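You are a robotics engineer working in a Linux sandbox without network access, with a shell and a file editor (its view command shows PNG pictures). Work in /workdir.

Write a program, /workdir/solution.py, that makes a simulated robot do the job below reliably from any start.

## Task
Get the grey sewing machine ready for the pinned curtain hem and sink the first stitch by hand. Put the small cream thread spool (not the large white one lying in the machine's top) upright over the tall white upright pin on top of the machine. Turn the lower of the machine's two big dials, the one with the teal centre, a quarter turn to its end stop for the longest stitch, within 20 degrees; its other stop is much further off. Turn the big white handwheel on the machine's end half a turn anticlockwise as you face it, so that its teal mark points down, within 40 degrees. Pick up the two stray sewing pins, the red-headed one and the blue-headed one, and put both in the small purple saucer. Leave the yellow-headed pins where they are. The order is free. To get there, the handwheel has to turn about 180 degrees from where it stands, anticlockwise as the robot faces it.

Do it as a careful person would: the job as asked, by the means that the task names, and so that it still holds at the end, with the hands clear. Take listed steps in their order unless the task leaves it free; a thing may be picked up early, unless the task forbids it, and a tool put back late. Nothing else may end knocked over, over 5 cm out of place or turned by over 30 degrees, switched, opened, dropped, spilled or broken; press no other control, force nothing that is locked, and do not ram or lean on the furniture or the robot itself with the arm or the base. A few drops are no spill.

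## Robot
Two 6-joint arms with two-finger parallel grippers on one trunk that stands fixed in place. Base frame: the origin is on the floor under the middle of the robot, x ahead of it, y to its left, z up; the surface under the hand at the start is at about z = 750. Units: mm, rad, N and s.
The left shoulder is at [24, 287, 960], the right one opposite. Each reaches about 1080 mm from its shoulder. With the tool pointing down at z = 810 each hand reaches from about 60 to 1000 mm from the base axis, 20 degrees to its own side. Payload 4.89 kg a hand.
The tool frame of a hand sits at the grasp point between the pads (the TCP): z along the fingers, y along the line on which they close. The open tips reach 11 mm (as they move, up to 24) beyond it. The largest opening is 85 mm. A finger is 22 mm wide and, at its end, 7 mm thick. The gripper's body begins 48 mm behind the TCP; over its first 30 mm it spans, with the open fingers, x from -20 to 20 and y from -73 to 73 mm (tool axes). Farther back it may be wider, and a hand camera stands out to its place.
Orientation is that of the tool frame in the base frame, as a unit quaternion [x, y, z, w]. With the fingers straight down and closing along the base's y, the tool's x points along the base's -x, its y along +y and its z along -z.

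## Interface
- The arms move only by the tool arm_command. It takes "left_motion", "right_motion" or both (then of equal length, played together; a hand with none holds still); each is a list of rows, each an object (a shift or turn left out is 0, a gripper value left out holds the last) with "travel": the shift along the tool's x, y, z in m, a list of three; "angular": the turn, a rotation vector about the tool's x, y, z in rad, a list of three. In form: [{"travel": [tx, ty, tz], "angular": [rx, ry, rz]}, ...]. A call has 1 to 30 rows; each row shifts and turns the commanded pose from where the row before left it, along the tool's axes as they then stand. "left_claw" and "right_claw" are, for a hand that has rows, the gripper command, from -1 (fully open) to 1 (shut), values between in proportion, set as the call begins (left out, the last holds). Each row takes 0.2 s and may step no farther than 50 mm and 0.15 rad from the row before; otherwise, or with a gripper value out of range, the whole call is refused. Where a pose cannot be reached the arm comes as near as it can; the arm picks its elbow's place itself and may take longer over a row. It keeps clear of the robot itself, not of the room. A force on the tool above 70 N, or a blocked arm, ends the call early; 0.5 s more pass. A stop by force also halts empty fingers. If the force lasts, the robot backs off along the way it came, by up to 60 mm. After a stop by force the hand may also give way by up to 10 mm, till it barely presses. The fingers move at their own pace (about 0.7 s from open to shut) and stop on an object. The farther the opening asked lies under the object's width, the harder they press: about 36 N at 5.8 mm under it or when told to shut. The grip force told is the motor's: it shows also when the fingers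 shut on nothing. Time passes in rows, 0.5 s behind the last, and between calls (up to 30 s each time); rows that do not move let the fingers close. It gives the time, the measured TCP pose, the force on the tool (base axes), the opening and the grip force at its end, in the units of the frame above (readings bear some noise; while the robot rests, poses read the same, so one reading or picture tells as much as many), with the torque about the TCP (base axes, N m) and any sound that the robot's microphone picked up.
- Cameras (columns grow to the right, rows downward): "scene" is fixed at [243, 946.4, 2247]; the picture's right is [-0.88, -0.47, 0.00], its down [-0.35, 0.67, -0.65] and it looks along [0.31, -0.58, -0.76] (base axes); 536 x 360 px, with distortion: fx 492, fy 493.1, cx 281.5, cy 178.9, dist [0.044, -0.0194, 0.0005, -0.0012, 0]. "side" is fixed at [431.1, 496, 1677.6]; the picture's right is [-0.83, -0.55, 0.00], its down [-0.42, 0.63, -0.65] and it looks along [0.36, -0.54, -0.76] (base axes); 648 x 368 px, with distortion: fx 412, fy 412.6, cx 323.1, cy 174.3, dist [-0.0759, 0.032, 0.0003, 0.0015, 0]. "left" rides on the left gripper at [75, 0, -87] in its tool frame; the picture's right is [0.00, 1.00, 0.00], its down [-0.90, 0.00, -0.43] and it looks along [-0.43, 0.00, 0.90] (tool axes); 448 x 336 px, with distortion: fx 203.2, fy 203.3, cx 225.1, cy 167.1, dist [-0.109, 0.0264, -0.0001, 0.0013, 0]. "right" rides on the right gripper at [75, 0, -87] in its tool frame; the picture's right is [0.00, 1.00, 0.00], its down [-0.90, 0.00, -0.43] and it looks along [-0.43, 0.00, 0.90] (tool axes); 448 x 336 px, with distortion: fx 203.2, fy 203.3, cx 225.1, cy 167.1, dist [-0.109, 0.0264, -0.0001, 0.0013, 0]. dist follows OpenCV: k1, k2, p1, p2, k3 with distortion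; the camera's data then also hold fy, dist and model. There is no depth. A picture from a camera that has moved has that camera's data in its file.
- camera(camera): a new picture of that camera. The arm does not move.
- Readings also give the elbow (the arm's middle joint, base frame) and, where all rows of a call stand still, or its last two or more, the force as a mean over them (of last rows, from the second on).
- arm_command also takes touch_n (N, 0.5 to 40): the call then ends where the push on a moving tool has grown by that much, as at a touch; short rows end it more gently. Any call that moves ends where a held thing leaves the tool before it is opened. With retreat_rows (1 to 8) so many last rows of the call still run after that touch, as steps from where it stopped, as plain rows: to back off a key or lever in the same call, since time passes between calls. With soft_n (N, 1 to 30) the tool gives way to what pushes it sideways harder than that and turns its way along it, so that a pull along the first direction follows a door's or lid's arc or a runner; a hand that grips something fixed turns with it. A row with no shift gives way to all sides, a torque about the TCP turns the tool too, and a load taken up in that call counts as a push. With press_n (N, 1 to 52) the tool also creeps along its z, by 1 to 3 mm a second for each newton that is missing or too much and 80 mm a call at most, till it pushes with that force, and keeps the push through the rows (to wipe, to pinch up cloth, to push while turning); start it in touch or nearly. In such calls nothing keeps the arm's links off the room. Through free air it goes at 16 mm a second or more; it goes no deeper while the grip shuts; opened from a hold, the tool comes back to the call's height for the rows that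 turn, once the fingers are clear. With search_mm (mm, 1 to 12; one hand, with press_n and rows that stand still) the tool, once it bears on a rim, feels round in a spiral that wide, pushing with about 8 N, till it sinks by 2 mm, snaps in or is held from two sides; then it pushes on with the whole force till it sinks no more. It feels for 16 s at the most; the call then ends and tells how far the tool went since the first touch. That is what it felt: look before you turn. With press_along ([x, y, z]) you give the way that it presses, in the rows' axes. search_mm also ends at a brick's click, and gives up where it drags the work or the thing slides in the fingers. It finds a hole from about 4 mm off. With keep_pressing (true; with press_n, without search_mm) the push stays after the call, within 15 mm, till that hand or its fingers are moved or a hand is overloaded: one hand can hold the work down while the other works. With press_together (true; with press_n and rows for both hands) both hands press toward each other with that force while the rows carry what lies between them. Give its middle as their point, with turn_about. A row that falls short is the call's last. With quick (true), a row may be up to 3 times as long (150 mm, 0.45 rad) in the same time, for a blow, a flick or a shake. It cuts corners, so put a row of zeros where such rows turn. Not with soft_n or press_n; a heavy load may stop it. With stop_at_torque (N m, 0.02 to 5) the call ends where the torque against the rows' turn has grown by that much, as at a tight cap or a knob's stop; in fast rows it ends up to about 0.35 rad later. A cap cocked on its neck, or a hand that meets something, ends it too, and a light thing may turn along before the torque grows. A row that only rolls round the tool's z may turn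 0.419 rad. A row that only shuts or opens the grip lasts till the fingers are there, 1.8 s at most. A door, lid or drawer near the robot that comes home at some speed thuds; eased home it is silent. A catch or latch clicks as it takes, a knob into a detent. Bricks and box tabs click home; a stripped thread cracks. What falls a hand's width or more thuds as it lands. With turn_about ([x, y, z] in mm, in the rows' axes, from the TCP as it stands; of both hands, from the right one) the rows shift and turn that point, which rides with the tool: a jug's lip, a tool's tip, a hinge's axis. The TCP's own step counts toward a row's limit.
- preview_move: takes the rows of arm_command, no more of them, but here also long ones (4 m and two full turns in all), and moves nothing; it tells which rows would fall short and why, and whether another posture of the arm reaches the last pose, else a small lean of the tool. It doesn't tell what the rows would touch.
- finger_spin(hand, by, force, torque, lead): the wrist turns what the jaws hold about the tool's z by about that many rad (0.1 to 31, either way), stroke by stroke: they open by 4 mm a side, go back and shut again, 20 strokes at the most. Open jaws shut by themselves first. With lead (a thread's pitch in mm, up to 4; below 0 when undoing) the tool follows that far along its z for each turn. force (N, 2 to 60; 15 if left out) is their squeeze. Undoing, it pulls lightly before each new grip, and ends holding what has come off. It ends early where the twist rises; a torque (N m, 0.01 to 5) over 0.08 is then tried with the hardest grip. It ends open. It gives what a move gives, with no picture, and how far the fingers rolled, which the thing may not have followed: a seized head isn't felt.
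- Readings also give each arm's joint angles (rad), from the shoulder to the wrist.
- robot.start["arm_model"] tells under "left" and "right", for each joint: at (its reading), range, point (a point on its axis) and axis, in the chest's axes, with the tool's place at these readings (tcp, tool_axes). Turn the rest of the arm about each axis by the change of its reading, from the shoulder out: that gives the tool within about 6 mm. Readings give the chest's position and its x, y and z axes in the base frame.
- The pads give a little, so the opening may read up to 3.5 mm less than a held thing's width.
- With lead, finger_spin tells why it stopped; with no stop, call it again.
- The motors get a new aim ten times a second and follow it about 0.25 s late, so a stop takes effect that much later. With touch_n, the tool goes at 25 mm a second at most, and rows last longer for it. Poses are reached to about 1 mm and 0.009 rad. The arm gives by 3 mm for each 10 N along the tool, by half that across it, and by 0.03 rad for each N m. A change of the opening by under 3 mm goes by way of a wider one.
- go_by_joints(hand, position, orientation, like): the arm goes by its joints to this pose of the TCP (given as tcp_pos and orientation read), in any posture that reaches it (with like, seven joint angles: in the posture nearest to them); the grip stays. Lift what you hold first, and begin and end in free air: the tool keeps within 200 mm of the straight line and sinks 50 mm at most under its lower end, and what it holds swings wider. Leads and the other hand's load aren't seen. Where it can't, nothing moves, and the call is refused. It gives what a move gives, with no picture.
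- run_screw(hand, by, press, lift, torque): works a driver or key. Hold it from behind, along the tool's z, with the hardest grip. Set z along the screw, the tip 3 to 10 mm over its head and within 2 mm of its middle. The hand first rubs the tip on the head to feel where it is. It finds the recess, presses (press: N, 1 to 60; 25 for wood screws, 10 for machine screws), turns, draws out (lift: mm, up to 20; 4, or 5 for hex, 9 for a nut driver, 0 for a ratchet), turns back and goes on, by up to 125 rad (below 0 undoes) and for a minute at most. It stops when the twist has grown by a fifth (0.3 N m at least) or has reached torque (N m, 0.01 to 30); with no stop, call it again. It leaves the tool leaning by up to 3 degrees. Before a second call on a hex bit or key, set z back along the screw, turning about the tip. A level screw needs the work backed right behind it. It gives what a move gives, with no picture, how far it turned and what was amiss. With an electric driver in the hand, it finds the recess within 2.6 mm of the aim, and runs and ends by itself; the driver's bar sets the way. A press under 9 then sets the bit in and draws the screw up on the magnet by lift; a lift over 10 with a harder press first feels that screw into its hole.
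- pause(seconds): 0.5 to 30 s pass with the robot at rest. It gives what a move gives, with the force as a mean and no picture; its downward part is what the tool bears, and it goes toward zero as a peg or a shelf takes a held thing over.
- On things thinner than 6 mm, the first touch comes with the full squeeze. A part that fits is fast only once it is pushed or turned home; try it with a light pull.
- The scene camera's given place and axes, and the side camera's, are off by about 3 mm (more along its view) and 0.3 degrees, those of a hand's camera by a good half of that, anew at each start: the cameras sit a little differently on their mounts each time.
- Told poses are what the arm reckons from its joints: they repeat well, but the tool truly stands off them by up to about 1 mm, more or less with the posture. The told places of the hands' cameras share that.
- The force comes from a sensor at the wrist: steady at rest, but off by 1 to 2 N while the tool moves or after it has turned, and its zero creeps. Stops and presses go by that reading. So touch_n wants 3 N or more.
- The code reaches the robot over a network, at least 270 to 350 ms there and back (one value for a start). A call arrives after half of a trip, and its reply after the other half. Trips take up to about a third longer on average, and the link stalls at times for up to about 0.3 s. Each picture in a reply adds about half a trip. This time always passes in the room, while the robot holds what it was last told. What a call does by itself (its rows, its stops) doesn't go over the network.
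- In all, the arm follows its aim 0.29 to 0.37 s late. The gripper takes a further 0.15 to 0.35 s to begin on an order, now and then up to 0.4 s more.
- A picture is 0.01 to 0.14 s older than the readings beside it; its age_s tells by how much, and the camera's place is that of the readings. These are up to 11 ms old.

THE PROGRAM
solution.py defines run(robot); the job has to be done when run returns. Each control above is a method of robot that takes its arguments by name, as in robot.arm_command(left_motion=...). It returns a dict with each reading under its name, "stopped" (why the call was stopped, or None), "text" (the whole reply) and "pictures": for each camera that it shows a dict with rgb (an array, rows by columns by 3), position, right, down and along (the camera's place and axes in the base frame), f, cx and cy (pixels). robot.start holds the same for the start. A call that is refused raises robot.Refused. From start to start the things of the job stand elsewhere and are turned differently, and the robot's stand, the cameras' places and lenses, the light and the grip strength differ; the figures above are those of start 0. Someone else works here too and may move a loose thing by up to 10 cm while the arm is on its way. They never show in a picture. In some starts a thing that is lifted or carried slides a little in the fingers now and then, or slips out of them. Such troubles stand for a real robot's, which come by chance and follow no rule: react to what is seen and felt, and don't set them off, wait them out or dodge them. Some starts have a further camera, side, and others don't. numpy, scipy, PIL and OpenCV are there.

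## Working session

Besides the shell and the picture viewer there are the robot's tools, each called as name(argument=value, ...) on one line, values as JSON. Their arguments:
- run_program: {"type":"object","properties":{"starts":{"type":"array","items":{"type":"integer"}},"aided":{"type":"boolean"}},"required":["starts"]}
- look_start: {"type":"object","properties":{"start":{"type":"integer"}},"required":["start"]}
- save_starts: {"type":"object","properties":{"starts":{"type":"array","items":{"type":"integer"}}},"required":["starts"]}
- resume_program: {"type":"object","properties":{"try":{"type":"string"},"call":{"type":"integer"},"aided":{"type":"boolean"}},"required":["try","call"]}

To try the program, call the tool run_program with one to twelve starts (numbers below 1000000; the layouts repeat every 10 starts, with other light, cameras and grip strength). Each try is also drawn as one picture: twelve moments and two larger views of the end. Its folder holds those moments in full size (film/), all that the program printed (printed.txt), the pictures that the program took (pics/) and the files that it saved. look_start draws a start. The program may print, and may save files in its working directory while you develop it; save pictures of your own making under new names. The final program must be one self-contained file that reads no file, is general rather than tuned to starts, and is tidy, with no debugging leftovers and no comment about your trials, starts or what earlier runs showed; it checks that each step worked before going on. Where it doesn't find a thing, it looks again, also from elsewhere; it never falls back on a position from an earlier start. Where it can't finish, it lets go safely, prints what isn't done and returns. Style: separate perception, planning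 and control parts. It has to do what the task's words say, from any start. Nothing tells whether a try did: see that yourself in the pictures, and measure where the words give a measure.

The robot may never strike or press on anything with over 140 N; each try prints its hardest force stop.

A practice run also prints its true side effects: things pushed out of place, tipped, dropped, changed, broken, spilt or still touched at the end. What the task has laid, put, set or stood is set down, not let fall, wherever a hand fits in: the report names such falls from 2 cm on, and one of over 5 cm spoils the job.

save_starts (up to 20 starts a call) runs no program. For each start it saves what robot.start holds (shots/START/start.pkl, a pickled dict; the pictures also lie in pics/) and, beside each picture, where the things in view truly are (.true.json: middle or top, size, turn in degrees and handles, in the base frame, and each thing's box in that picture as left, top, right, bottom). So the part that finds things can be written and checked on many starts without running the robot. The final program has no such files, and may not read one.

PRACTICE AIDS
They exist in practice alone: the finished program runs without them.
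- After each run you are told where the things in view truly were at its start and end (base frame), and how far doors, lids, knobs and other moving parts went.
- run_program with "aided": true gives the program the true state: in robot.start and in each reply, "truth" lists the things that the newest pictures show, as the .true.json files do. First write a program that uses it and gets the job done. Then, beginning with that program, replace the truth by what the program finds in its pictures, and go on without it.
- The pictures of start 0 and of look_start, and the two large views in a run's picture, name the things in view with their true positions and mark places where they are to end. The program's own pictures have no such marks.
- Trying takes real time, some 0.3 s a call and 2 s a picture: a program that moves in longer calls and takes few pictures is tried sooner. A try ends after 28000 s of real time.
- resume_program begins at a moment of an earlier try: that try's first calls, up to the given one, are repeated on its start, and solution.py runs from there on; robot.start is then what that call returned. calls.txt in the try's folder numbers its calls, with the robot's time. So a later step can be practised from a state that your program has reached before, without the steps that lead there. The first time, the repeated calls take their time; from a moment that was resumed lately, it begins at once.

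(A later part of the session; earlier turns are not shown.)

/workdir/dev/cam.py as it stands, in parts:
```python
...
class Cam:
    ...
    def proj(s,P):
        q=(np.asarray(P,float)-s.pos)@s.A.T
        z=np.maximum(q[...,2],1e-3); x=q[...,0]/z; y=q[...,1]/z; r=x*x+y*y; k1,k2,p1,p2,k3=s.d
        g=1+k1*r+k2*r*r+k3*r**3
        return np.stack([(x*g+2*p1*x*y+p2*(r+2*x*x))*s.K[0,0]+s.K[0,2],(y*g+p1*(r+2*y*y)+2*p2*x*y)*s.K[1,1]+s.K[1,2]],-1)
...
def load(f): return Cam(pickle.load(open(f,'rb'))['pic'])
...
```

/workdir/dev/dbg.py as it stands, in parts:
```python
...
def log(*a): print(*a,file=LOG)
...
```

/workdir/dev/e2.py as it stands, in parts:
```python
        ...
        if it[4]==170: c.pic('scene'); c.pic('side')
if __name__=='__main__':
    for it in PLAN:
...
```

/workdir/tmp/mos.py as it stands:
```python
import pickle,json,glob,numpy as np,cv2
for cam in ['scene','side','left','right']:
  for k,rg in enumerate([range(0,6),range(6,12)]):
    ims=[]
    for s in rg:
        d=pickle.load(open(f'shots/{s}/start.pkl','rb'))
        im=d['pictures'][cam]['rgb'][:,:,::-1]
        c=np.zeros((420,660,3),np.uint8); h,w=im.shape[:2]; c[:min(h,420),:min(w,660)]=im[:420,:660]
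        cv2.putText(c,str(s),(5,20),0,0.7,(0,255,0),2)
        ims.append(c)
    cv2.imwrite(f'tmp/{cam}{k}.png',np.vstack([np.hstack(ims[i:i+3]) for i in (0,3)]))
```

```bash
cd /workdir && for n in 1 7; do echo "== $n"; sed -n '/^# spoolpre/,/^# placed/p' runs/006_start$n/log.txt | grep -v "route" | cut -c1-330; done
```

```text
== 1
# spoolpre 13
13 camera right [('spool', [681.0, 14.0, 778.0], 91.0, 0), ('aucer', [598.0, 104.0, 757.0], 163.0, 0), ('e pin', [705.0, 103.0, 751.0], 24.0, 2)]
14 30.7 right 6 {} [677.6, 12.1, 789.6] F [-0.5, 1.5, 0.7] T [-0.18, -0.08, -0.01] w 69.9 0.1  
15 32.7 right 1 {'right_claw': 1.0} [677.4, 11.9, 789.5] F [-0.9, 1.3, 0.9] T [-0.17, -0.13, -0.02] w 28.9 33.6  
16 34.4 right 3 {} [654.8, 0.8, 832.4] F [0.1, 1.0, 0.4] T [-0.13, 0.01, 0.01] w 28.9 33.6  
# lifted 17
17 camera right [('spool', [659.0, 2.0, 821.0], 91.0, 0), ('aucer', [598.0, 104.0, 757.0], 163.0, 0), ('e pin', [705.0, 103.0, 751.0], 24.0, 2)]
18 39.0 right 15 {} [683.2, -239.4, 1159.7] F [0.1, -0.9, 0.7] T [0.19, 0.02, -0.12] w 28.5 34.0  
19 41.7 right 8 {} [718.5, -378.3, 1149.2] F [0.0, -0.3, 0.9] T [0.14, 0.0, -0.15] w 28.5 34.2  
# hover 20
20 camera right [('spool', [720.0, -382.0, 1138.0], -8.0, 0), ('aucer', [598.0, 104.0, 757.0], 163.0, 0), ('e pin', [705.0, 103.0, 751.0], 24.0, 2)]
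offset [-0.3  1.  -0. ] 1.0
21 43.6 right 1 {} [719.6, -376.9, 1138.6] F [1.3, -0.9, 0.3] T [0.17, 0.14, -0.2] w 28.5 33.6  
# hover2 22
22 camera right [('spool', [721.0, -381.0, 1127.0], -8.0, 0), ('aucer', [598.0, 104.0, 757.0], 163.0, 0), ('e pin', [705.0, 103.0, 751.0], 24.0, 2)]
23 47.1 right 16 {'touch_n': 4} [720.1, -377.7, 1106.7] F [-1.3, -0.5, -0.8] T [-0.1, -0.16, 0.05] w 28.5 34.2 10 (right hand): the force on the tool changed by as much as was asked 
stuck [ 0.18115331  0.68907202 29.2       ]
24 56.8 right 3 {'press_n': 6, 'search_mm': 5, 'press_along': [0.4985208092179047, 0.004910293106880875, 0.8668638254064646]} [720.6, -377.9, 1077.1] F [-1.0, 0.0, 0.9] T [-0.1, -0.08, 0.03] w 28.5 33.9 3 (right hand): it sank and bears again, or is held from two sides ['the right tool went since the first touch: [0.8, -0.4, 0.1
after [ 0.68115331  0.48907202 -0.4       ]
25 58.5 right 1 {'right_claw': -0.18} [720.6, -377.8, 1077.1] F [-1.6, 0.7, 0.5] T [-0.06, -0.15, 0.09] w 50.3 0.1  
26 60.4 right 4 {} [707.1, -349.2, 1133.8] F [-0.6, -0.4, -0.3] T [0.02, -0.05, 0.03] w 50.3 0.0  
# placed 27
== 7
# spoolpre 13
13 camera right [('spool', [859.0, 66.0, 778.0], -145.0, 0), ('e pin', [906.0, 282.0, 751.0], -66.0, 2), ('aucer', [948.0, 118.0, 757.0], 62.0, 0), ('e pin', [841.0, 182.0, 751.0], -98.0, 2)]
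14 32.1 right 6 {} [854.7, 63.9, 790.0] F [1.2, 0.8, 0.4] T [-0.2, 0.13, -0.02] w 70.6 0.0  
15 33.8 right 1 {'right_claw': 1.0} [854.8, 63.8, 790.1] F [1.3, 0.6, 0.1] T [-0.17, 0.14, 0.0] w 28.4 36.2  
16 35.4 right 3 {} [831.9, 53.5, 833.3] F [1.4, 0.8, -0.4] T [-0.18, 0.13, -0.03] w 28.4 36.3  
# lifted 17
17 camera right [('spool', [836.0, 55.0, 821.0], -143.0, 0), ('e pin', [906.0, 282.0, 751.0], -66.0, 2), ('aucer', [948.0, 118.0, 757.0], 62.0, 0), ('e pin', [841.0, 182.0, 751.0], -98.0, 2)]
q [[0.15, 0.81, 0.52, 1.49, 2.07, 1.25], [0.15, 0.78, 0.77, 1.71, 2.07, 1.25], [0.19, 0.79, 0.61, 1.53, 2.08, 1.29]] [-2.84706 -1.53806  0.25    -1.03192  0.35    -2.93433] [2.84706 1.83477 2.6     4.64475 2.65    2.93433]
18 40.8 right 18 {} [870.0, -278.6, 1149.3] F [1.5, -0.7, -2.0] T [-0.06, 0.23, 0.08] w 28.4 35.8  
19 42.0 right 1 {} [870.0, -278.5, 1149.3] F [1.5, -0.5, -2.0] T [-0.1, 0.25, 0.08] w 28.4 35.6  
# hover 20
20 camera right [('spool', [872.0, -282.0, 1137.0], 126.0, 0), ('e pin', [906.0, 282.0, 751.0], -66.0, 2), ('aucer', [948.0, 118.0, 757.0], 62.0, 0), ('e pin', [841.0, 182.0, 751.0], -98.0, 2)]
offset [-1.7 -2.5 -0. ] 3.0
21 43.7 right 1 {} [867.7, -280.9, 1139.4] F [1.5, -1.1, -1.3] T [0.03, 0.26, 0.08] w 28.4 36.2  
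# hover2 22
22 camera right [('spool', [870.0, -284.0, 1127.0], 127.0, 0), ('e pin', [906.0, 282.0, 751.0], -66.0, 2), ('aucer', [948.0, 118.0, 757.0], 62.0, 0), ('e pin', [841.0, 182.0, 751.0], -98.0, 2)]
23 45.8 right 16 {'touch_n': 4} [867.2, -280.4, 1135.1] F [0.0, 0.5, 0.4] T [-0.1, 0.0, -0.01] w 28.4 36.2 4 (right hand): the force on the tool changed by as much as was asked 
stuck [-2.61567947 -2.60817583 57.        ]
24 55.8 right 3 {'press_n': 6, 'search_mm': 5, 'press_along': [0.5001610718380398, -0.0019448674108652197, 0.8659302048713725]} [869.5, -278.7, 1075.8] F [0.1, 0.5, 0.0] T [-0.15, 0.0, -0.04] w 28.4 36.3 3 (right hand): it sank and bears again, or is held from two sides ['the right tool went since the first touch: [2.1, 1.8, -59
after [-0.31567947 -0.90817583 -2.3       ]
25 57.7 right 1 {'right_claw': -0.18} [869.6, -278.6, 1075.8] F [0.3, 0.9, -0.7] T [-0.16, 0.02, -0.04] w 50.4 0.1  
26 59.5 right 4 {} [856.0, -248.4, 1134.0] F [0.0, 0.3, -0.8] T [-0.1, -0.04, -0.01] w 50.4 0.0  
# placed 27
```

```bash
cd /workdir && cat dev/mos.py; cat > dev/ds.py <<'E'
import glob,re,pickle,os,sys,numpy as np,cv2
def tagged(run,tag):
    out=[]
    for l in open(run+'/log.txt'):
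        m=re.match(r'# (\S+) (\d+)',l)
        if m and re.fullmatch(tag,m[1]):
            out+=glob.glob(f'{run}/v{int(m[2]):03d}_*.pkl')
    return out
def runs(pat='006_*'): return sorted(glob.glob('/workdir/runs/'+pat),key=lambda r:(r.split('/')[-1][:3],int(re.search(r'start(\d+)',r)[1])))
def ld(f): return pickle.load(open(f,'rb'))
def tile(ims,cols):
    H=max(i.shape[0] for i in ims); W=max(i.shape[1] for i in ims)
    c=np.zeros(((len(ims)+cols-1)//cols*H,cols*W,3),np.uint8)
    for k,i in enumerate(ims):
        if i.ndim==2: i=np.dstack([i]*3)
        c[k//cols*H:k//cols*H+i.shape[0],k%cols*W:k%cols*W+i.shape[1]]=i
    return c
def save(f,ims,cols): cv2.imwrite(f,tile(ims,cols)[:,:,::-1])
if __name__=='__main__':
    pat,tag,k,sc,cols=sys.argv[1:6]
    ims=[]
    for r in runs(pat):
        for f in eval(f'tagged(r,tag)[{k}]'):
            im=cv2.resize(ld(f)['pic']['rgb'],None,fx=float(sc),fy=float(sc),interpolation=cv2.INTER_AREA if float(sc)<1 else cv2.INTER_CUBIC)
            cv2.putText(im,r.split('/')[-1]+' '+f.split('/')[-1][:4],(2,12),0,.4,(255,255,0),1); ims.append(im)
    save('/workdir/tmp/z.png',ims,int(cols))
E
python3 dev/ds.py '006_*' overview :1 1 4
```

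```text
import sys,pickle,glob,numpy as np,cv2,os
# usage: mos.py out scale cols files...
out,sc,cols=sys.argv[1],float(sys.argv[2]),int(sys.argv[3])
ims=[]
for f in sys.argv[4:]:
    im=pickle.load(open(f,'rb'))['pic']['rgb'][:,:,::-1] if f.endswith('pkl') else cv2.imread(f)
    im=cv2.resize(im,None,fx=sc,fy=sc,interpolation=cv2.INTER_CUBIC if sc>1 else cv2.INTER_AREA)
    cv2.putText(im,'/'.join(p for p in f.split('/')[-3:] if p not in('pics','runs'))[:-4],(5,14),0,0.45,(0,255,0),1)
    ims.append(im)
H=max(i.shape[0] for i in ims); W=max(i.shape[1] for i in ims)
rows=(len(ims)+cols-1)//cols
c=np.zeros((rows*H,cols*W,3),np.uint8)
for k,i in enumerate(ims): c[k//cols*H:k//cols*H+i.shape[0],k%cols*W:k%cols*W+i.shape[1]]=i
cv2.imwrite(out,c)
```

View /workdir/tmp/z.png

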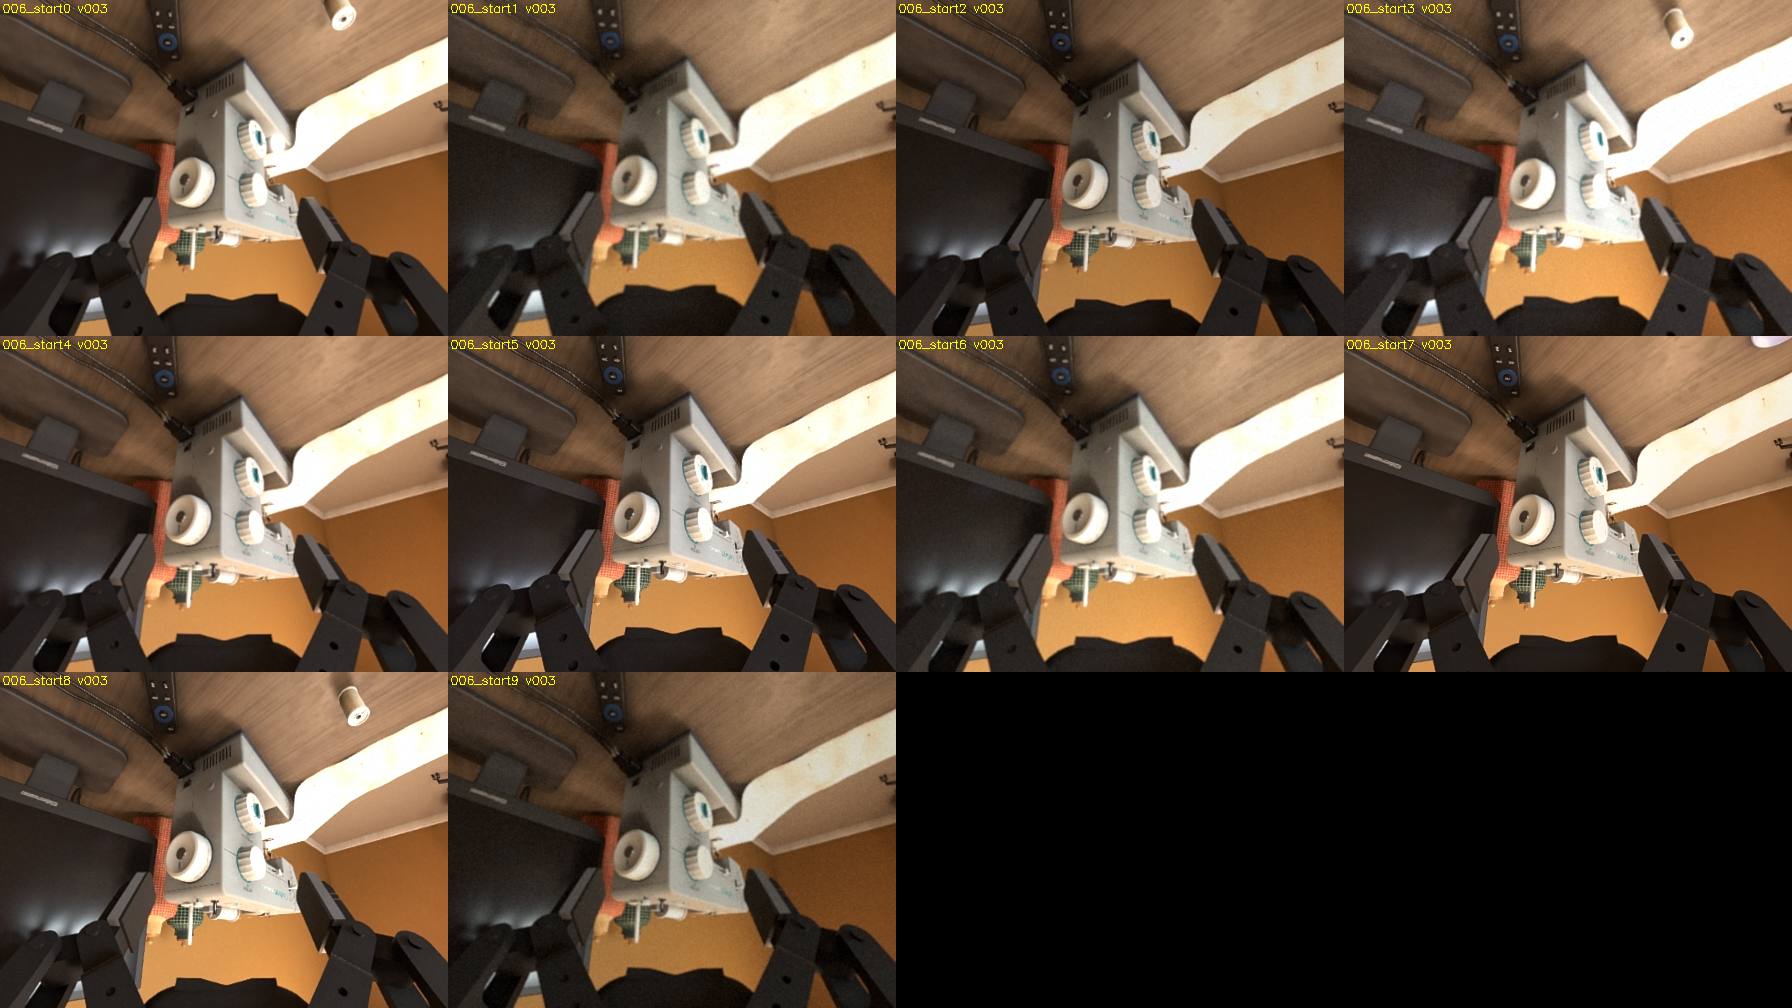

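```bash
cd /workdir && python3 dev/ds.py '006_*' survey 1:2 1 4
```

```text
(no output)
```

View /workdir/tmp/z.png

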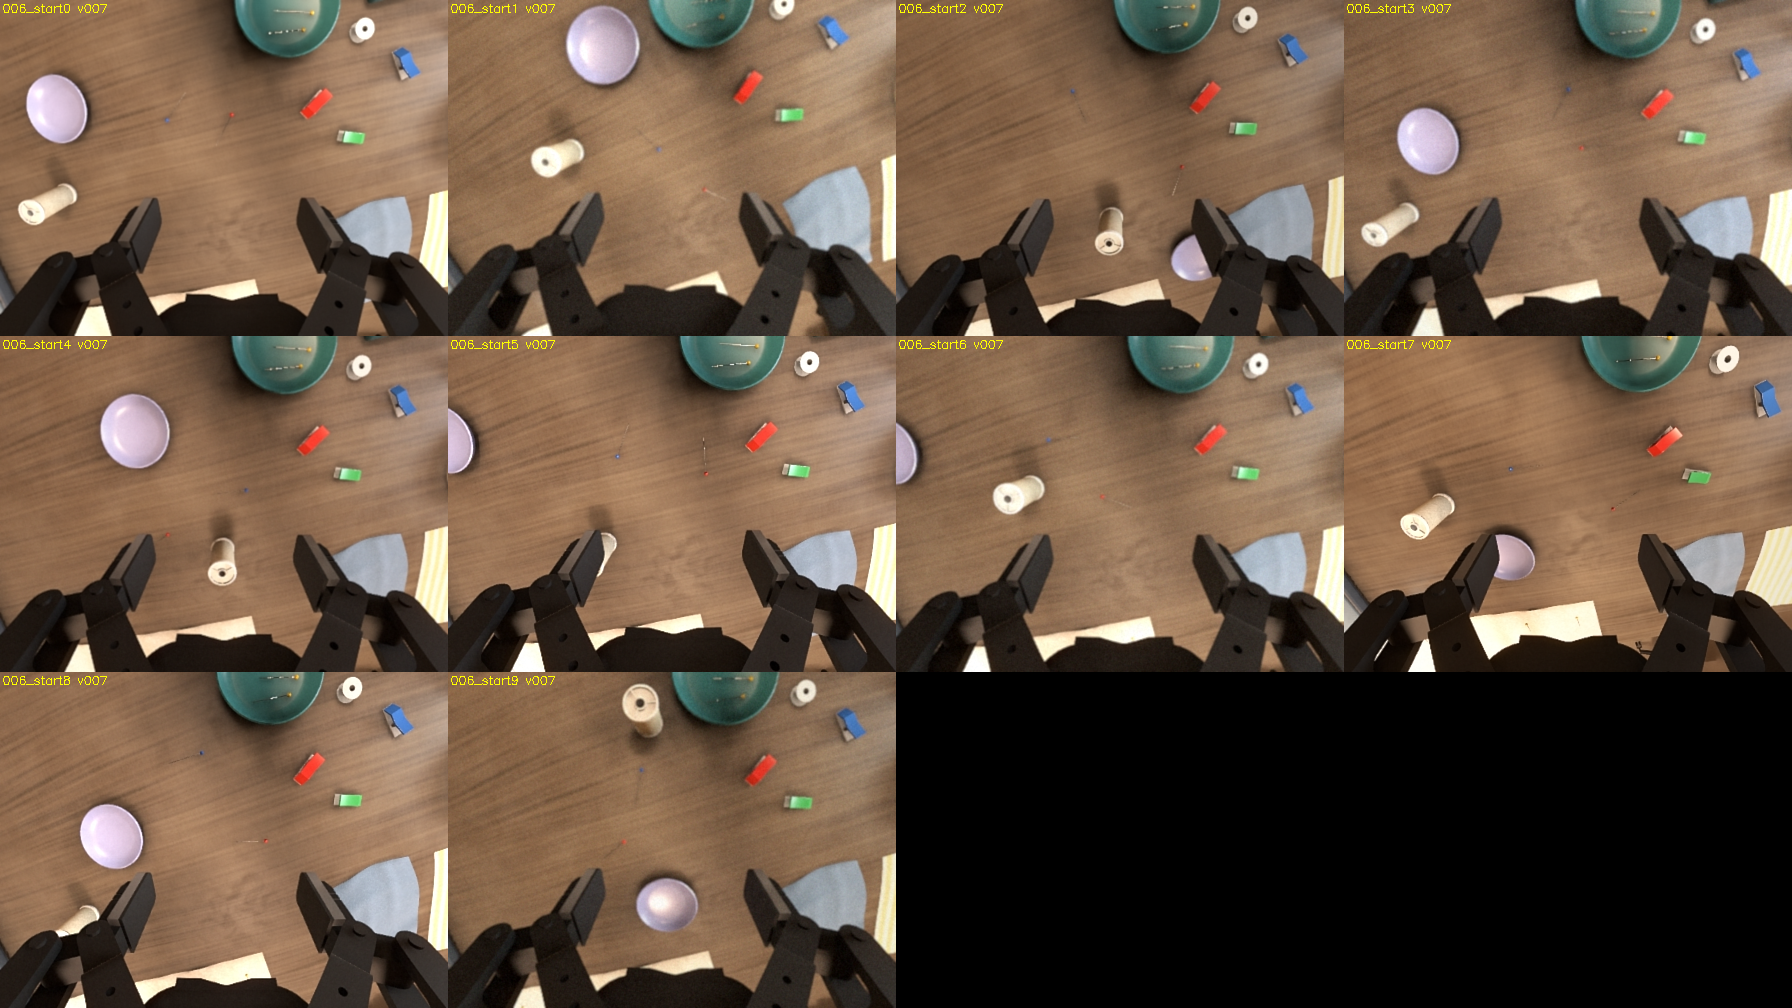

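```bash
cd /workdir && python3 dev/ds.py '006_start[0179]' 'spooltop|spoolpre|lifted|hover|placed' : 0.8 5
```

```text
(no output)
```

View /workdir/tmp/z.png

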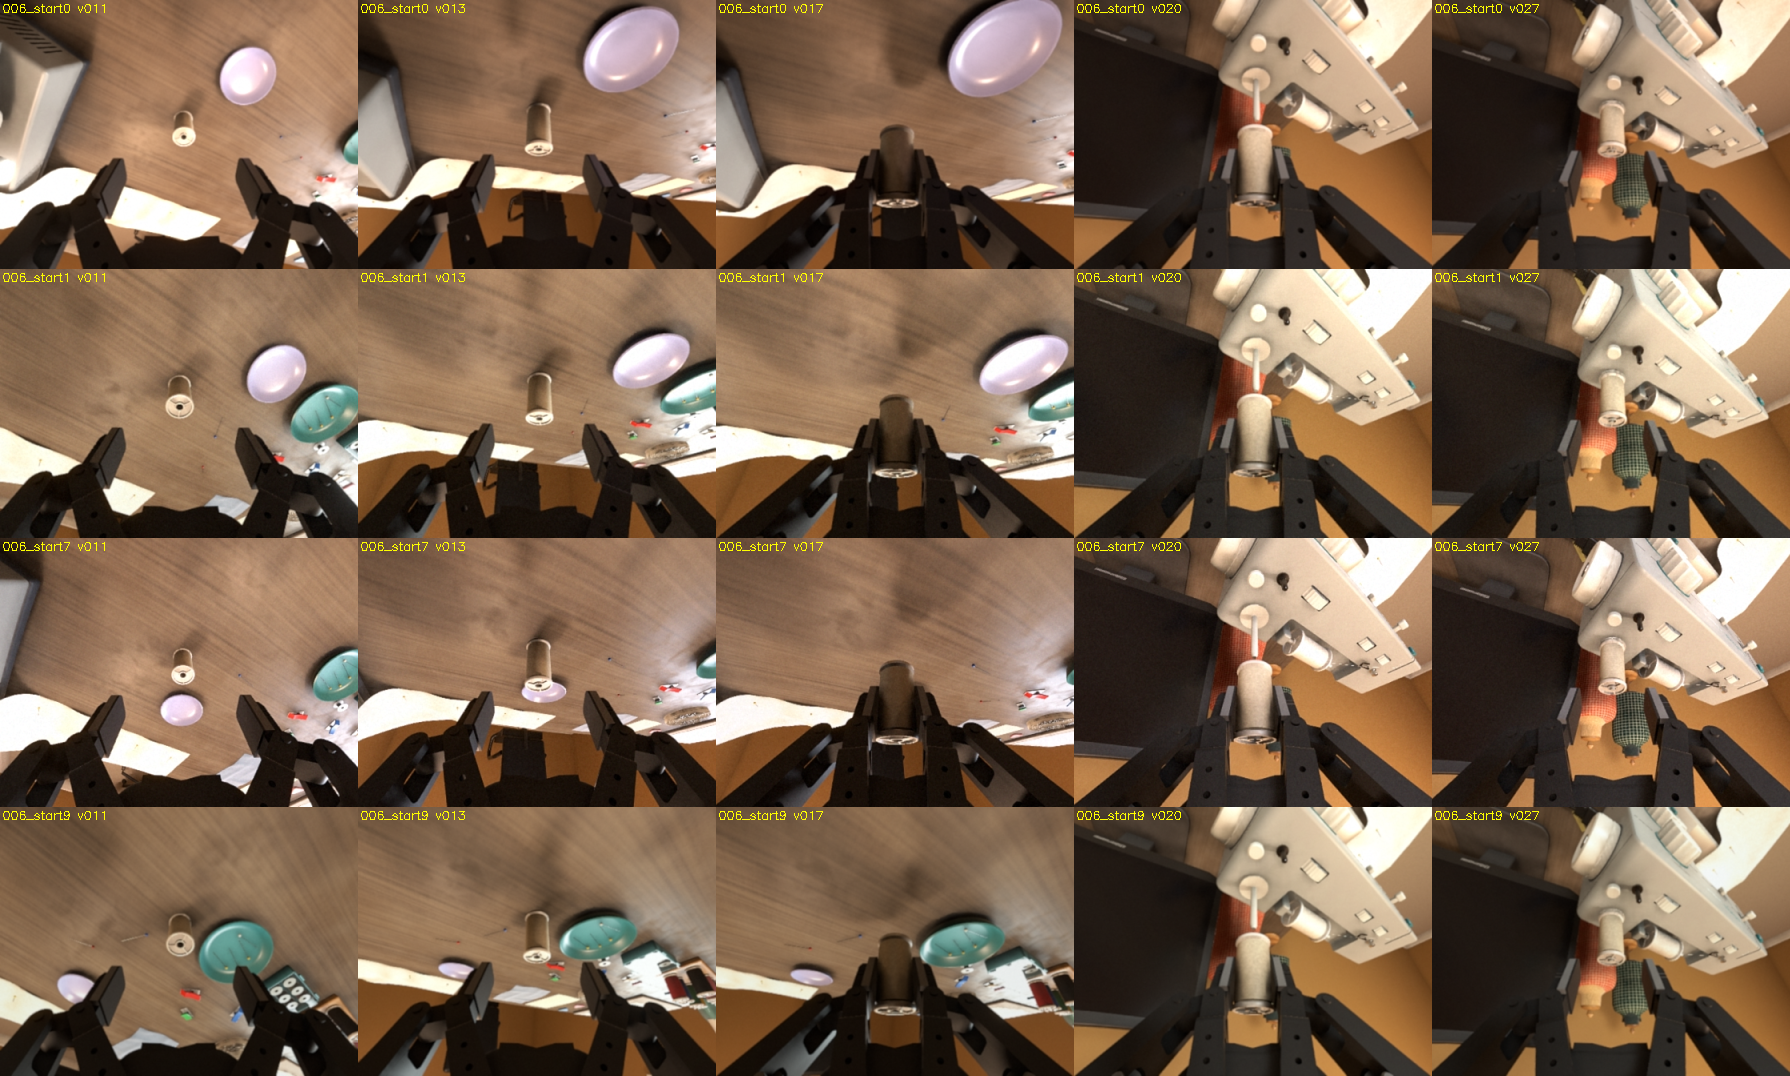

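```bash
cd /workdir && python3 - <<'E'
import sys; sys.path.insert(0,'dev')
from ds import *
ims=[]
for r in runs('006_start[159]'):
    for t,k in(('dial',0),('wheel',0),('pinpre',0),('oversaucer',0)):
        ims.append(ld(tagged(r,t)[k])['pic']['rgb'])
save('tmp/z.png',ims,4)
E
```

```text
(no output)
```

View /workdir/tmp/z.png

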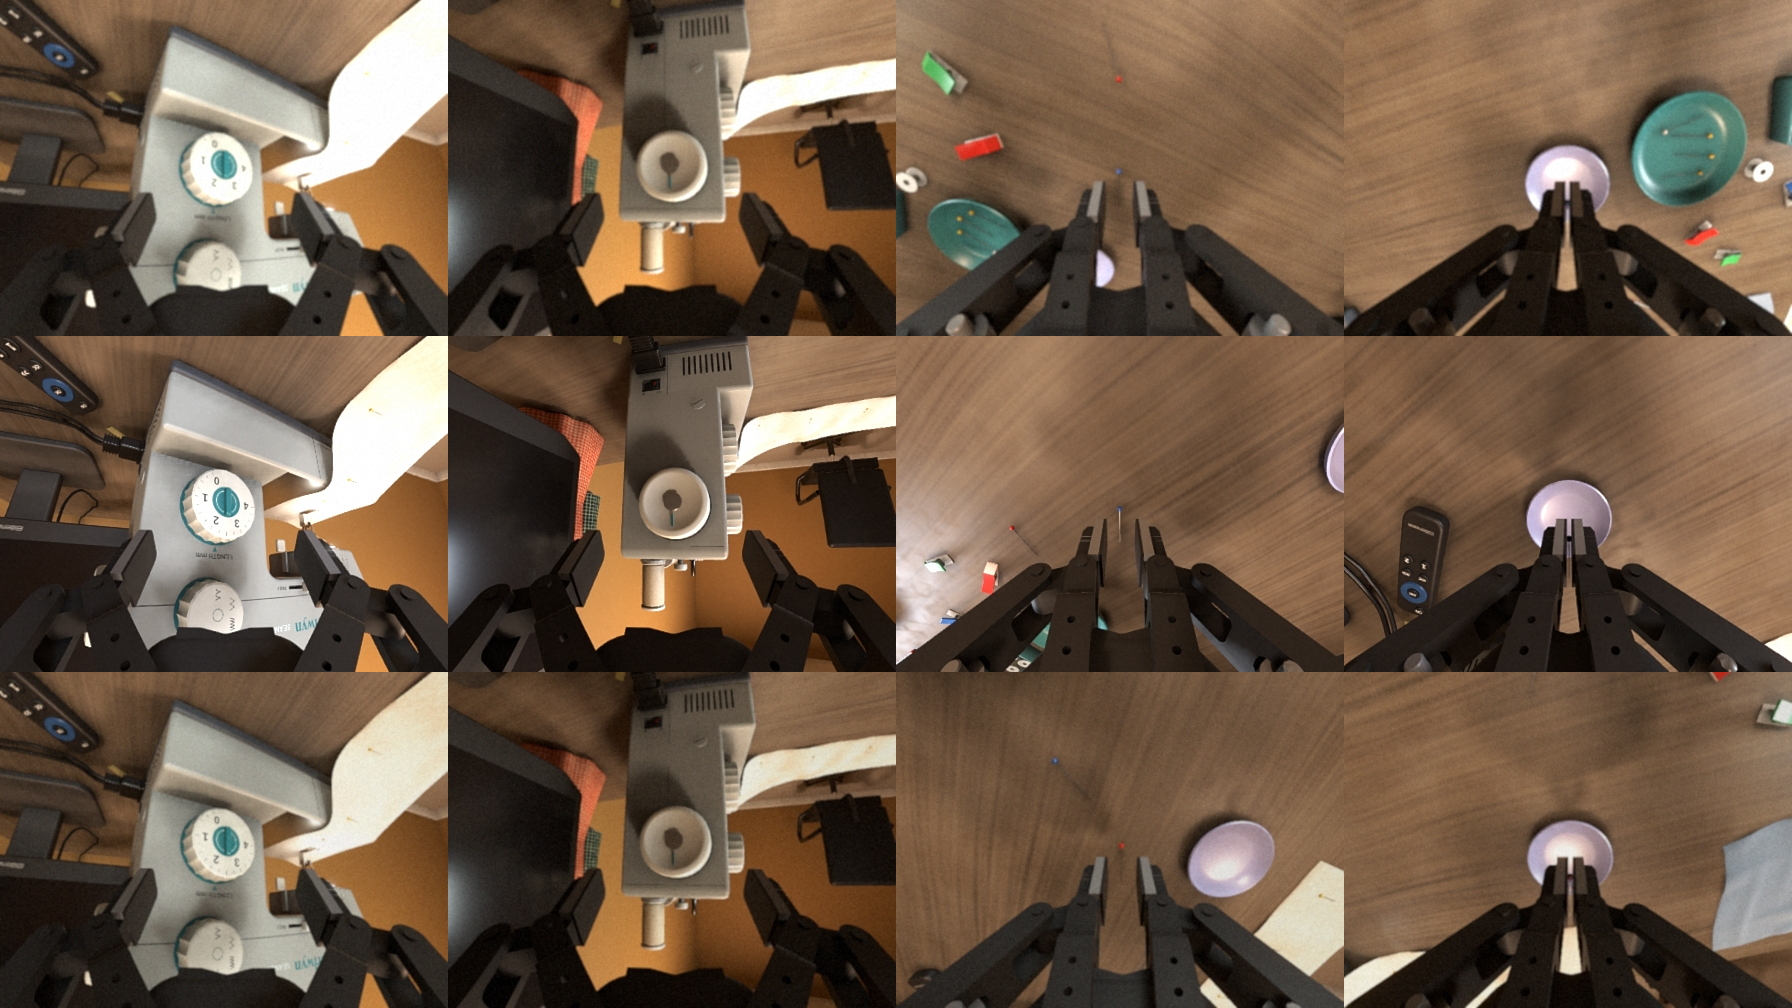

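```bash
cd /workdir && python3 - <<'E'
import sys; sys.path.insert(0,'dev')
from ds import *
ims=[]
for n in range(20):
    s=ld(f'shots/{n}/start.pkl'); p=s['pictures']
    print(n,list(p),p['scene']['position'],p['scene']['rgb'].shape,round(p['scene']['f']),s['left_tcp_pos'],s['right_tcp_pos'])
    if n<12: ims.append(cv2.resize(p['scene']['rgb'],None,fx=.8,fy=.8,interpolation=cv2.INTER_AREA))
save('tmp/z.png',ims,4)
print({k:v for k,v in p['left'].items() if k!='rgb'})
E
```

```text
0 ['scene', 'right', 'left', 'side'] [ 243.   946.4 2247. ] (360, 536, 3) 492 [439.8, 177.0, 1248.4] [404.8, -246.3, 1280.1]
1 ['scene', 'right', 'left', 'side'] [ 604.5  526.2 1642.3] (360, 536, 3) 329 [369.9, 115.4, 1285.5] [390.0, -269.1, 1304.2]
2 ['scene', 'right', 'left', 'side'] [ 223.2  944.  1702.5] (360, 536, 3) 492 [375.8, 95.2, 1269.0] [350.0, -167.9, 1314.3]
3 ['scene', 'right', 'left', 'side'] [ 175.6  621.3 1481.8] (360, 536, 3) 475 [361.3, 141.1, 1316.2] [356.3, -154.1, 1274.1]
4 ['scene', 'right', 'left', 'side'] [ 139.3  886.3 1620.1] (360, 536, 3) 492 [430.1, 199.3, 1268.0] [432.8, -193.4, 1257.3]
5 ['scene', 'right', 'left', 'side'] [ 216.4  789.  1844.5] (360, 536, 3) 492 [358.4, 148.0, 1276.1] [429.9, -198.6, 1266.5]
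6 ['scene', 'right', 'left', 'side'] [ 379.8  668.2 1467.6] (360, 536, 3) 427 [357.2, 152.6, 1276.6] [441.7, -173.5, 1226.6]
7 ['scene', 'right', 'left', 'side'] [ 176.2  548.7 1499.2] (360, 536, 3) 492 [369.4, 119.7, 1246.8] [413.9, -230.9, 1258.9]
8 ['scene', 'right', 'left', 'side'] [ 141.8  550.3 1498.8] (360, 536, 3) 470 [376.2, 95.3, 1305.7] [328.1, -207.3, 1303.1]
9 ['scene', 'right', 'left', 'side'] [ 430.5  458.8 1599.3] (360, 536, 3) 379 [454.0, 136.9, 1224.6] [516.6, -217.3, 1218.1]
10 ['scene', 'right', 'left', 'side'] [ 497.   661.7 2000.1] (360, 536, 3) 492 [443.7, 166.5, 1222.4] [354.9, -156.5, 1284.1]
11 ['scene', 'right', 'left', 'side'] [ 502.2  532.3 1624.2] (360, 536, 3) 376 [372.8, 107.2, 1300.4] [488.8, -274.6, 1249.3]
12 ['scene', 'right', 'left', 'side'] [ 505.6  451.1 1741.9] (360, 536, 3) 403 [434.9, 188.6, 1244.3] [415.8, -229.2, 1285.3]
13 ['scene', 'right', 'left', 'side'] [ 291.5  562.1 1614.3] (360, 536, 3) 452 [370.7, 114.8, 1294.2] [357.9, -149.8, 1288.0]
14 ['scene', 'right', 'left', 'side'] [ 395.6  447.6 1651. ] (360, 536, 3) 432 [439.3, 179.3, 1250.9] [446.1, -161.3, 1231.5]
15 ['scene', 'right', 'left', 'side'] [ 305.9  581.5 1566.3] (360, 536, 3) 492 [446.9, 158.4, 1242.1] [357.6, -150.7, 1271.2]
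16 ['scene', 'right', 'left', 'side'] [ 389.8  599.7 1622.3] (360, 536, 3) 446 [360.8, 142.6, 1315.5] [335.9, -193.9, 1323.8]
17 ['scene', 'right', 'left', 'side'] [ 205.5  997.9 1619.4] (360, 536, 3) 492 [454.1, 135.4, 1228.3] [351.4, -165.0, 1281.0]
18 ['scene', 'right', 'left', 'side'] [ 392.8  607.4 1526.1] (360, 536, 3) 403 [371.4, 111.9, 1251.2] [420.7, -218.9, 1271.6]
19 ['scene', 'right', 'left', 'side'] [ 507.8  613.7 1568.3] (360, 536, 3) 399 [374.6, 101.1, 1233.4] [348.2, -171.3, 1305.2]
{'position': array([ 300. ,  100.6, 1321.2]), 'right': array([1.e-04, 1.e+00, 4.e-04]), 'down': array([ 9.035e-01, -2.000e-04,  4.286e-01]), 'along': array([ 4.286e-01,  3.000e-04, -9.035e-01]), 'f': 203.2, 'cx': 225.1, 'cy': 167.1, 'fy': 203.3, 'dist': array([-1.09e-01,  2.64e-02, -1.00e-04,  1.30e-03,  0.00e+00]), 'model': 'radial', 'age_s': 0.12}
```

View /workdir/tmp/z.png

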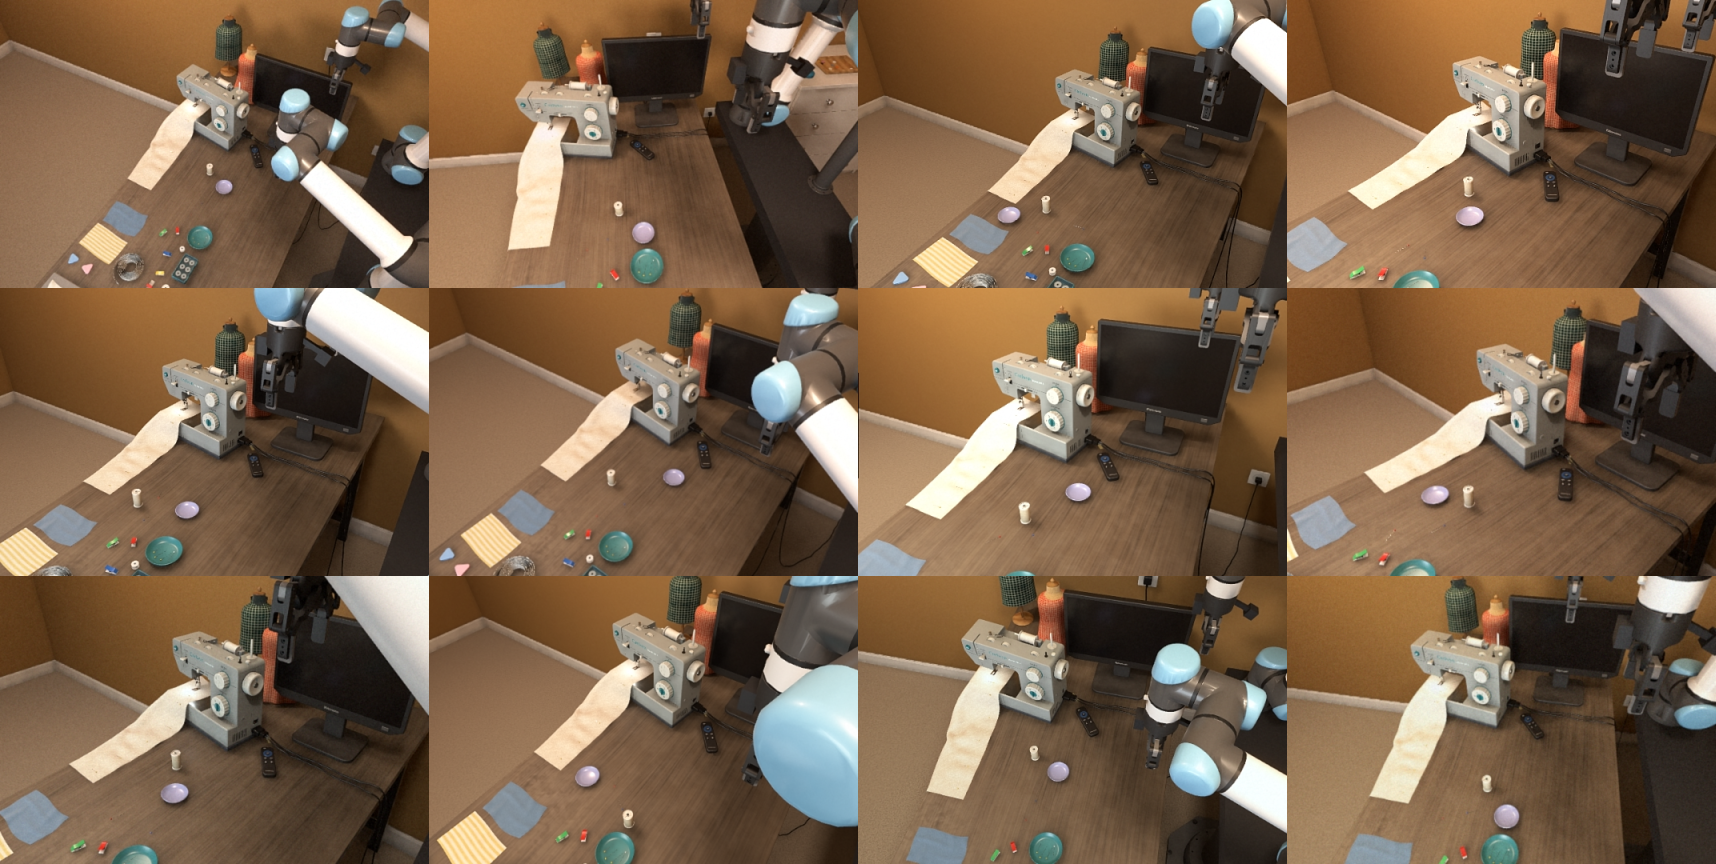

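```bash
cd /workdir && python3 - <<'E'
import sys; sys.path.insert(0,'dev')
from ds import *
for r in runs():
    last={}; tags={}
    for l in open(r+'/log.txt'):
        m=re.match(r'# (\S+) (\d+)',l)
        if m: tags[int(m[2])]=m[1]
    seen=[]
    for f in sorted(glob.glob(r+'/v*.pkl')):
        d=ld(f); n=int(f.split('/v')[-1][:3])
        piv=None
        for t in d['truth'] or []:
            c=np.array(t.get('centre',[0,0,0]))
            if t['name'] in('small saucer','thread spool'):
                if t['name'] in last and np.linalg.norm(c-last[t['name']][0])>5 and c[2]<790: print(r[-6:],t['name'],last[t['name']],'->',c,tags[n],d['last']['clock'])
                last[t['name']]=(c,tags[n],d['last']['clock'])
            if t['name']=='loose pin' and c[2]<753:
                if not any(np.linalg.norm(c-s)<3 for s in seen): seen.append(c); print(r[-6:],'  pin',c,t['yaw'],tags[n],d['last']['clock'])
E
sed -n '/^# scene/,/^# dial/p' runs/006_start4/log.txt | cut -c1-200
```

```text
start0   pin [801. 224. 751.] 138.0 survey 8.9
start0   pin [762. 179. 751.] -51.0 survey 8.9
start1   pin [804. 153. 751.] -140.0 survey 9.6
start1   pin [705. 103. 751.] 24.0 survey 9.6
start2   pin [832. 225. 751.] 148.0 survey 9.6
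start2   pin [714. 146. 751.] -177.0 survey 9.6
start3   pin [828. 254. 751.] -100.0 survey 10.1
start3   pin [772. 225. 751.] 136.0 survey 10.1
start3 small saucer (array([771.,  67., 757.]), 'survey2', 90.6) -> [763.   7. 757.] saucer 93.9
start4   pin [872. 122. 751.] 111.0 survey 9.7
start4   pin [833. 227. 751.] 83.0 survey 9.7
start4 thread spool (array([900., 200., 778.]), 'spooltop', 27.7) -> [878. 288. 778.] spoolpre 29.7
start5   pin [805. 264. 751.] -9.0 survey 9.8
start5   pin [764. 180. 751.] -37.0 survey 9.8
start6   pin [841. 212. 751.] -127.0 survey 10.3
start6   pin [757. 175. 751.] -101.0 survey 10.3
start6   pin [933. 213. 751.] -128.0 pintop 89.9
start7   pin [906. 282. 751.] -66.0 survey 9.9
start7   pin [841. 182. 751.] -98.0 survey 9.9
start8   pin [805. 194. 751.] 73.0 survey 9.9
start8   pin [694. 157. 751.] 86.0 survey 9.9
start9   pin [836.  92. 751.] 111.0 survey 10.1
start9   pin [775. 146. 751.] 149.0 survey 10.1
start9   pin [856. 136. 751.] 157.0 lost 134.8
# scene 9
9 camera scene [('spool', [900.0, 200.0, 778.0], 48.0, 0), ('aucer', [742.0, 144.0, 757.0], -125.0, 0), ('e pin', [833.0, 227.0, 751.0], 83.0, 2)]
10 26.5 right 30 {'right_claw': -1.0} [856.0, 147.0, 913.0] F [-0.5, 0.1, 0.5] T [-0.03, -0.05, -0.11] w 85.2 0.0  
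11 27.7 right 1 {'right_claw': -1.0} [854.3, 165.5, 885.9] F [-0.8, 0.1, 0.4] T [-0.02, -0.08, -0.12] w 85.2 0.0  
   route 2 err [-0.2 -0.9  1. ] [ 0.0033  0.0051 -0.0067]
# spooltop 12
12 camera right [('spool', [900.0, 200.0, 778.0], 48.0, 0), ('e pin', [872.0, 122.0, 751.0], 111.0, 2), ('aucer', [742.0, 144.0, 757.0], -125.0, 0), ('e pin', [833.0, 227.0, 751.0], 83.0, 2)]
13 29.7 right 3 {'right_claw': -0.65} [865.5, 171.2, 846.5] F [-0.8, 1.0, 0.2] T [-0.09, -0.08, -0.23] w 70.5 0.0  
   route 2 err [ 0.2  0.3 -0.2] [ 0.0016 -0.0051  0.0018]
# spoolpre 14
14 camera right [('spool', [878.0, 288.0, 778.0], 49.0, 0), ('e pin', [872.0, 122.0, 751.0], 111.0, 2), ('aucer', [742.0, 144.0, 757.0], -125.0, 0), ('e pin', [833.0, 227.0, 751.0], 83.0, 2)]
15 37.2 right 30 {'right_claw': -1.0} [371.1, -282.5, 1335.2] F [0.5, 0.7, 1.1] T [-0.09, 0.09, -0.02] w 85.2 0.1  
16 38.6 right 2 {'right_claw': -1.0} [313.0, -298.9, 1313.8] F [0.3, 0.4, 0.8] T [-0.05, 0.04, 0.02] w 85.2 0.1  
   route 4 err [ 1.6 -0.6  1.5] [-0.0028 -0.0019  0.    ]
17 44.9 left 26 {'left_claw': -1.0} [852.2, -121.2, 938.6] F [-1.6, 0.9, 0.5] T [-0.06, -0.03, 0.16] w 85.2 0.0  
   route 2 err [-0.5 -0.1  0.1] [ 0.0005 -0.0001 -0.0003]
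# dial 18
```

```bash
cd /workdir && python3 - <<'E'
import sys; sys.path.insert(0,'dev')
from ds import *
from cam import Cam
from scipy.spatial.transform import Rotation
ims=[]
for n in(5,8):
    d=ld(tagged(runs()[n],'survey')[1]); c=Cam(d['pic']); l=d['last']
    p=np.array(l['left_tcp_pos']); R=Rotation.from_quat(l['left_orientation']).as_matrix()
    print(R.T@(c.pos-p),(c.A@R).round(4),l['left_orientation'])
    im=cv2.resize((255*(c.rgb[180:,60:390]/255.)**.55).astype(np.uint8),None,fx=5,fy=5,interpolation=cv2.INTER_CUBIC)
    for s in(1,-1):
        for P in[(11,42.6,11),(-11,42.6,11),(11,49.6,11),(-11,42.6,-26),(11,42.6,-26),(11,49.6,-26)]:
            u=(c.proj(p+R@(np.array(P)*[1,s,1]))-[60,180]+.5)*5-.5
            cv2.circle(im,tuple(np.round(u).astype(int)),3,(255,0,0),-1)
    ims.append(im)
save('tmp/z.png',ims[:1],1)
E
```

```text
[ 73.76746758  -0.26373124 -88.00313161] [[-5.000e-04  1.000e+00 -1.400e-03]
 [-9.024e-01 -1.000e-03 -4.309e-01]
 [-4.309e-01  1.100e-03  9.024e-01]] [0.126, 0.988, 0.011, -0.092]
[ 74.01761272   0.09541966 -88.32289568] [[-1.000e-04  1.000e+00  1.000e-04]
 [-9.027e-01 -0.000e+00 -4.303e-01]
 [-4.303e-01 -1.000e-04  9.027e-01]] [0.167, 0.982, 0.015, -0.09]
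```

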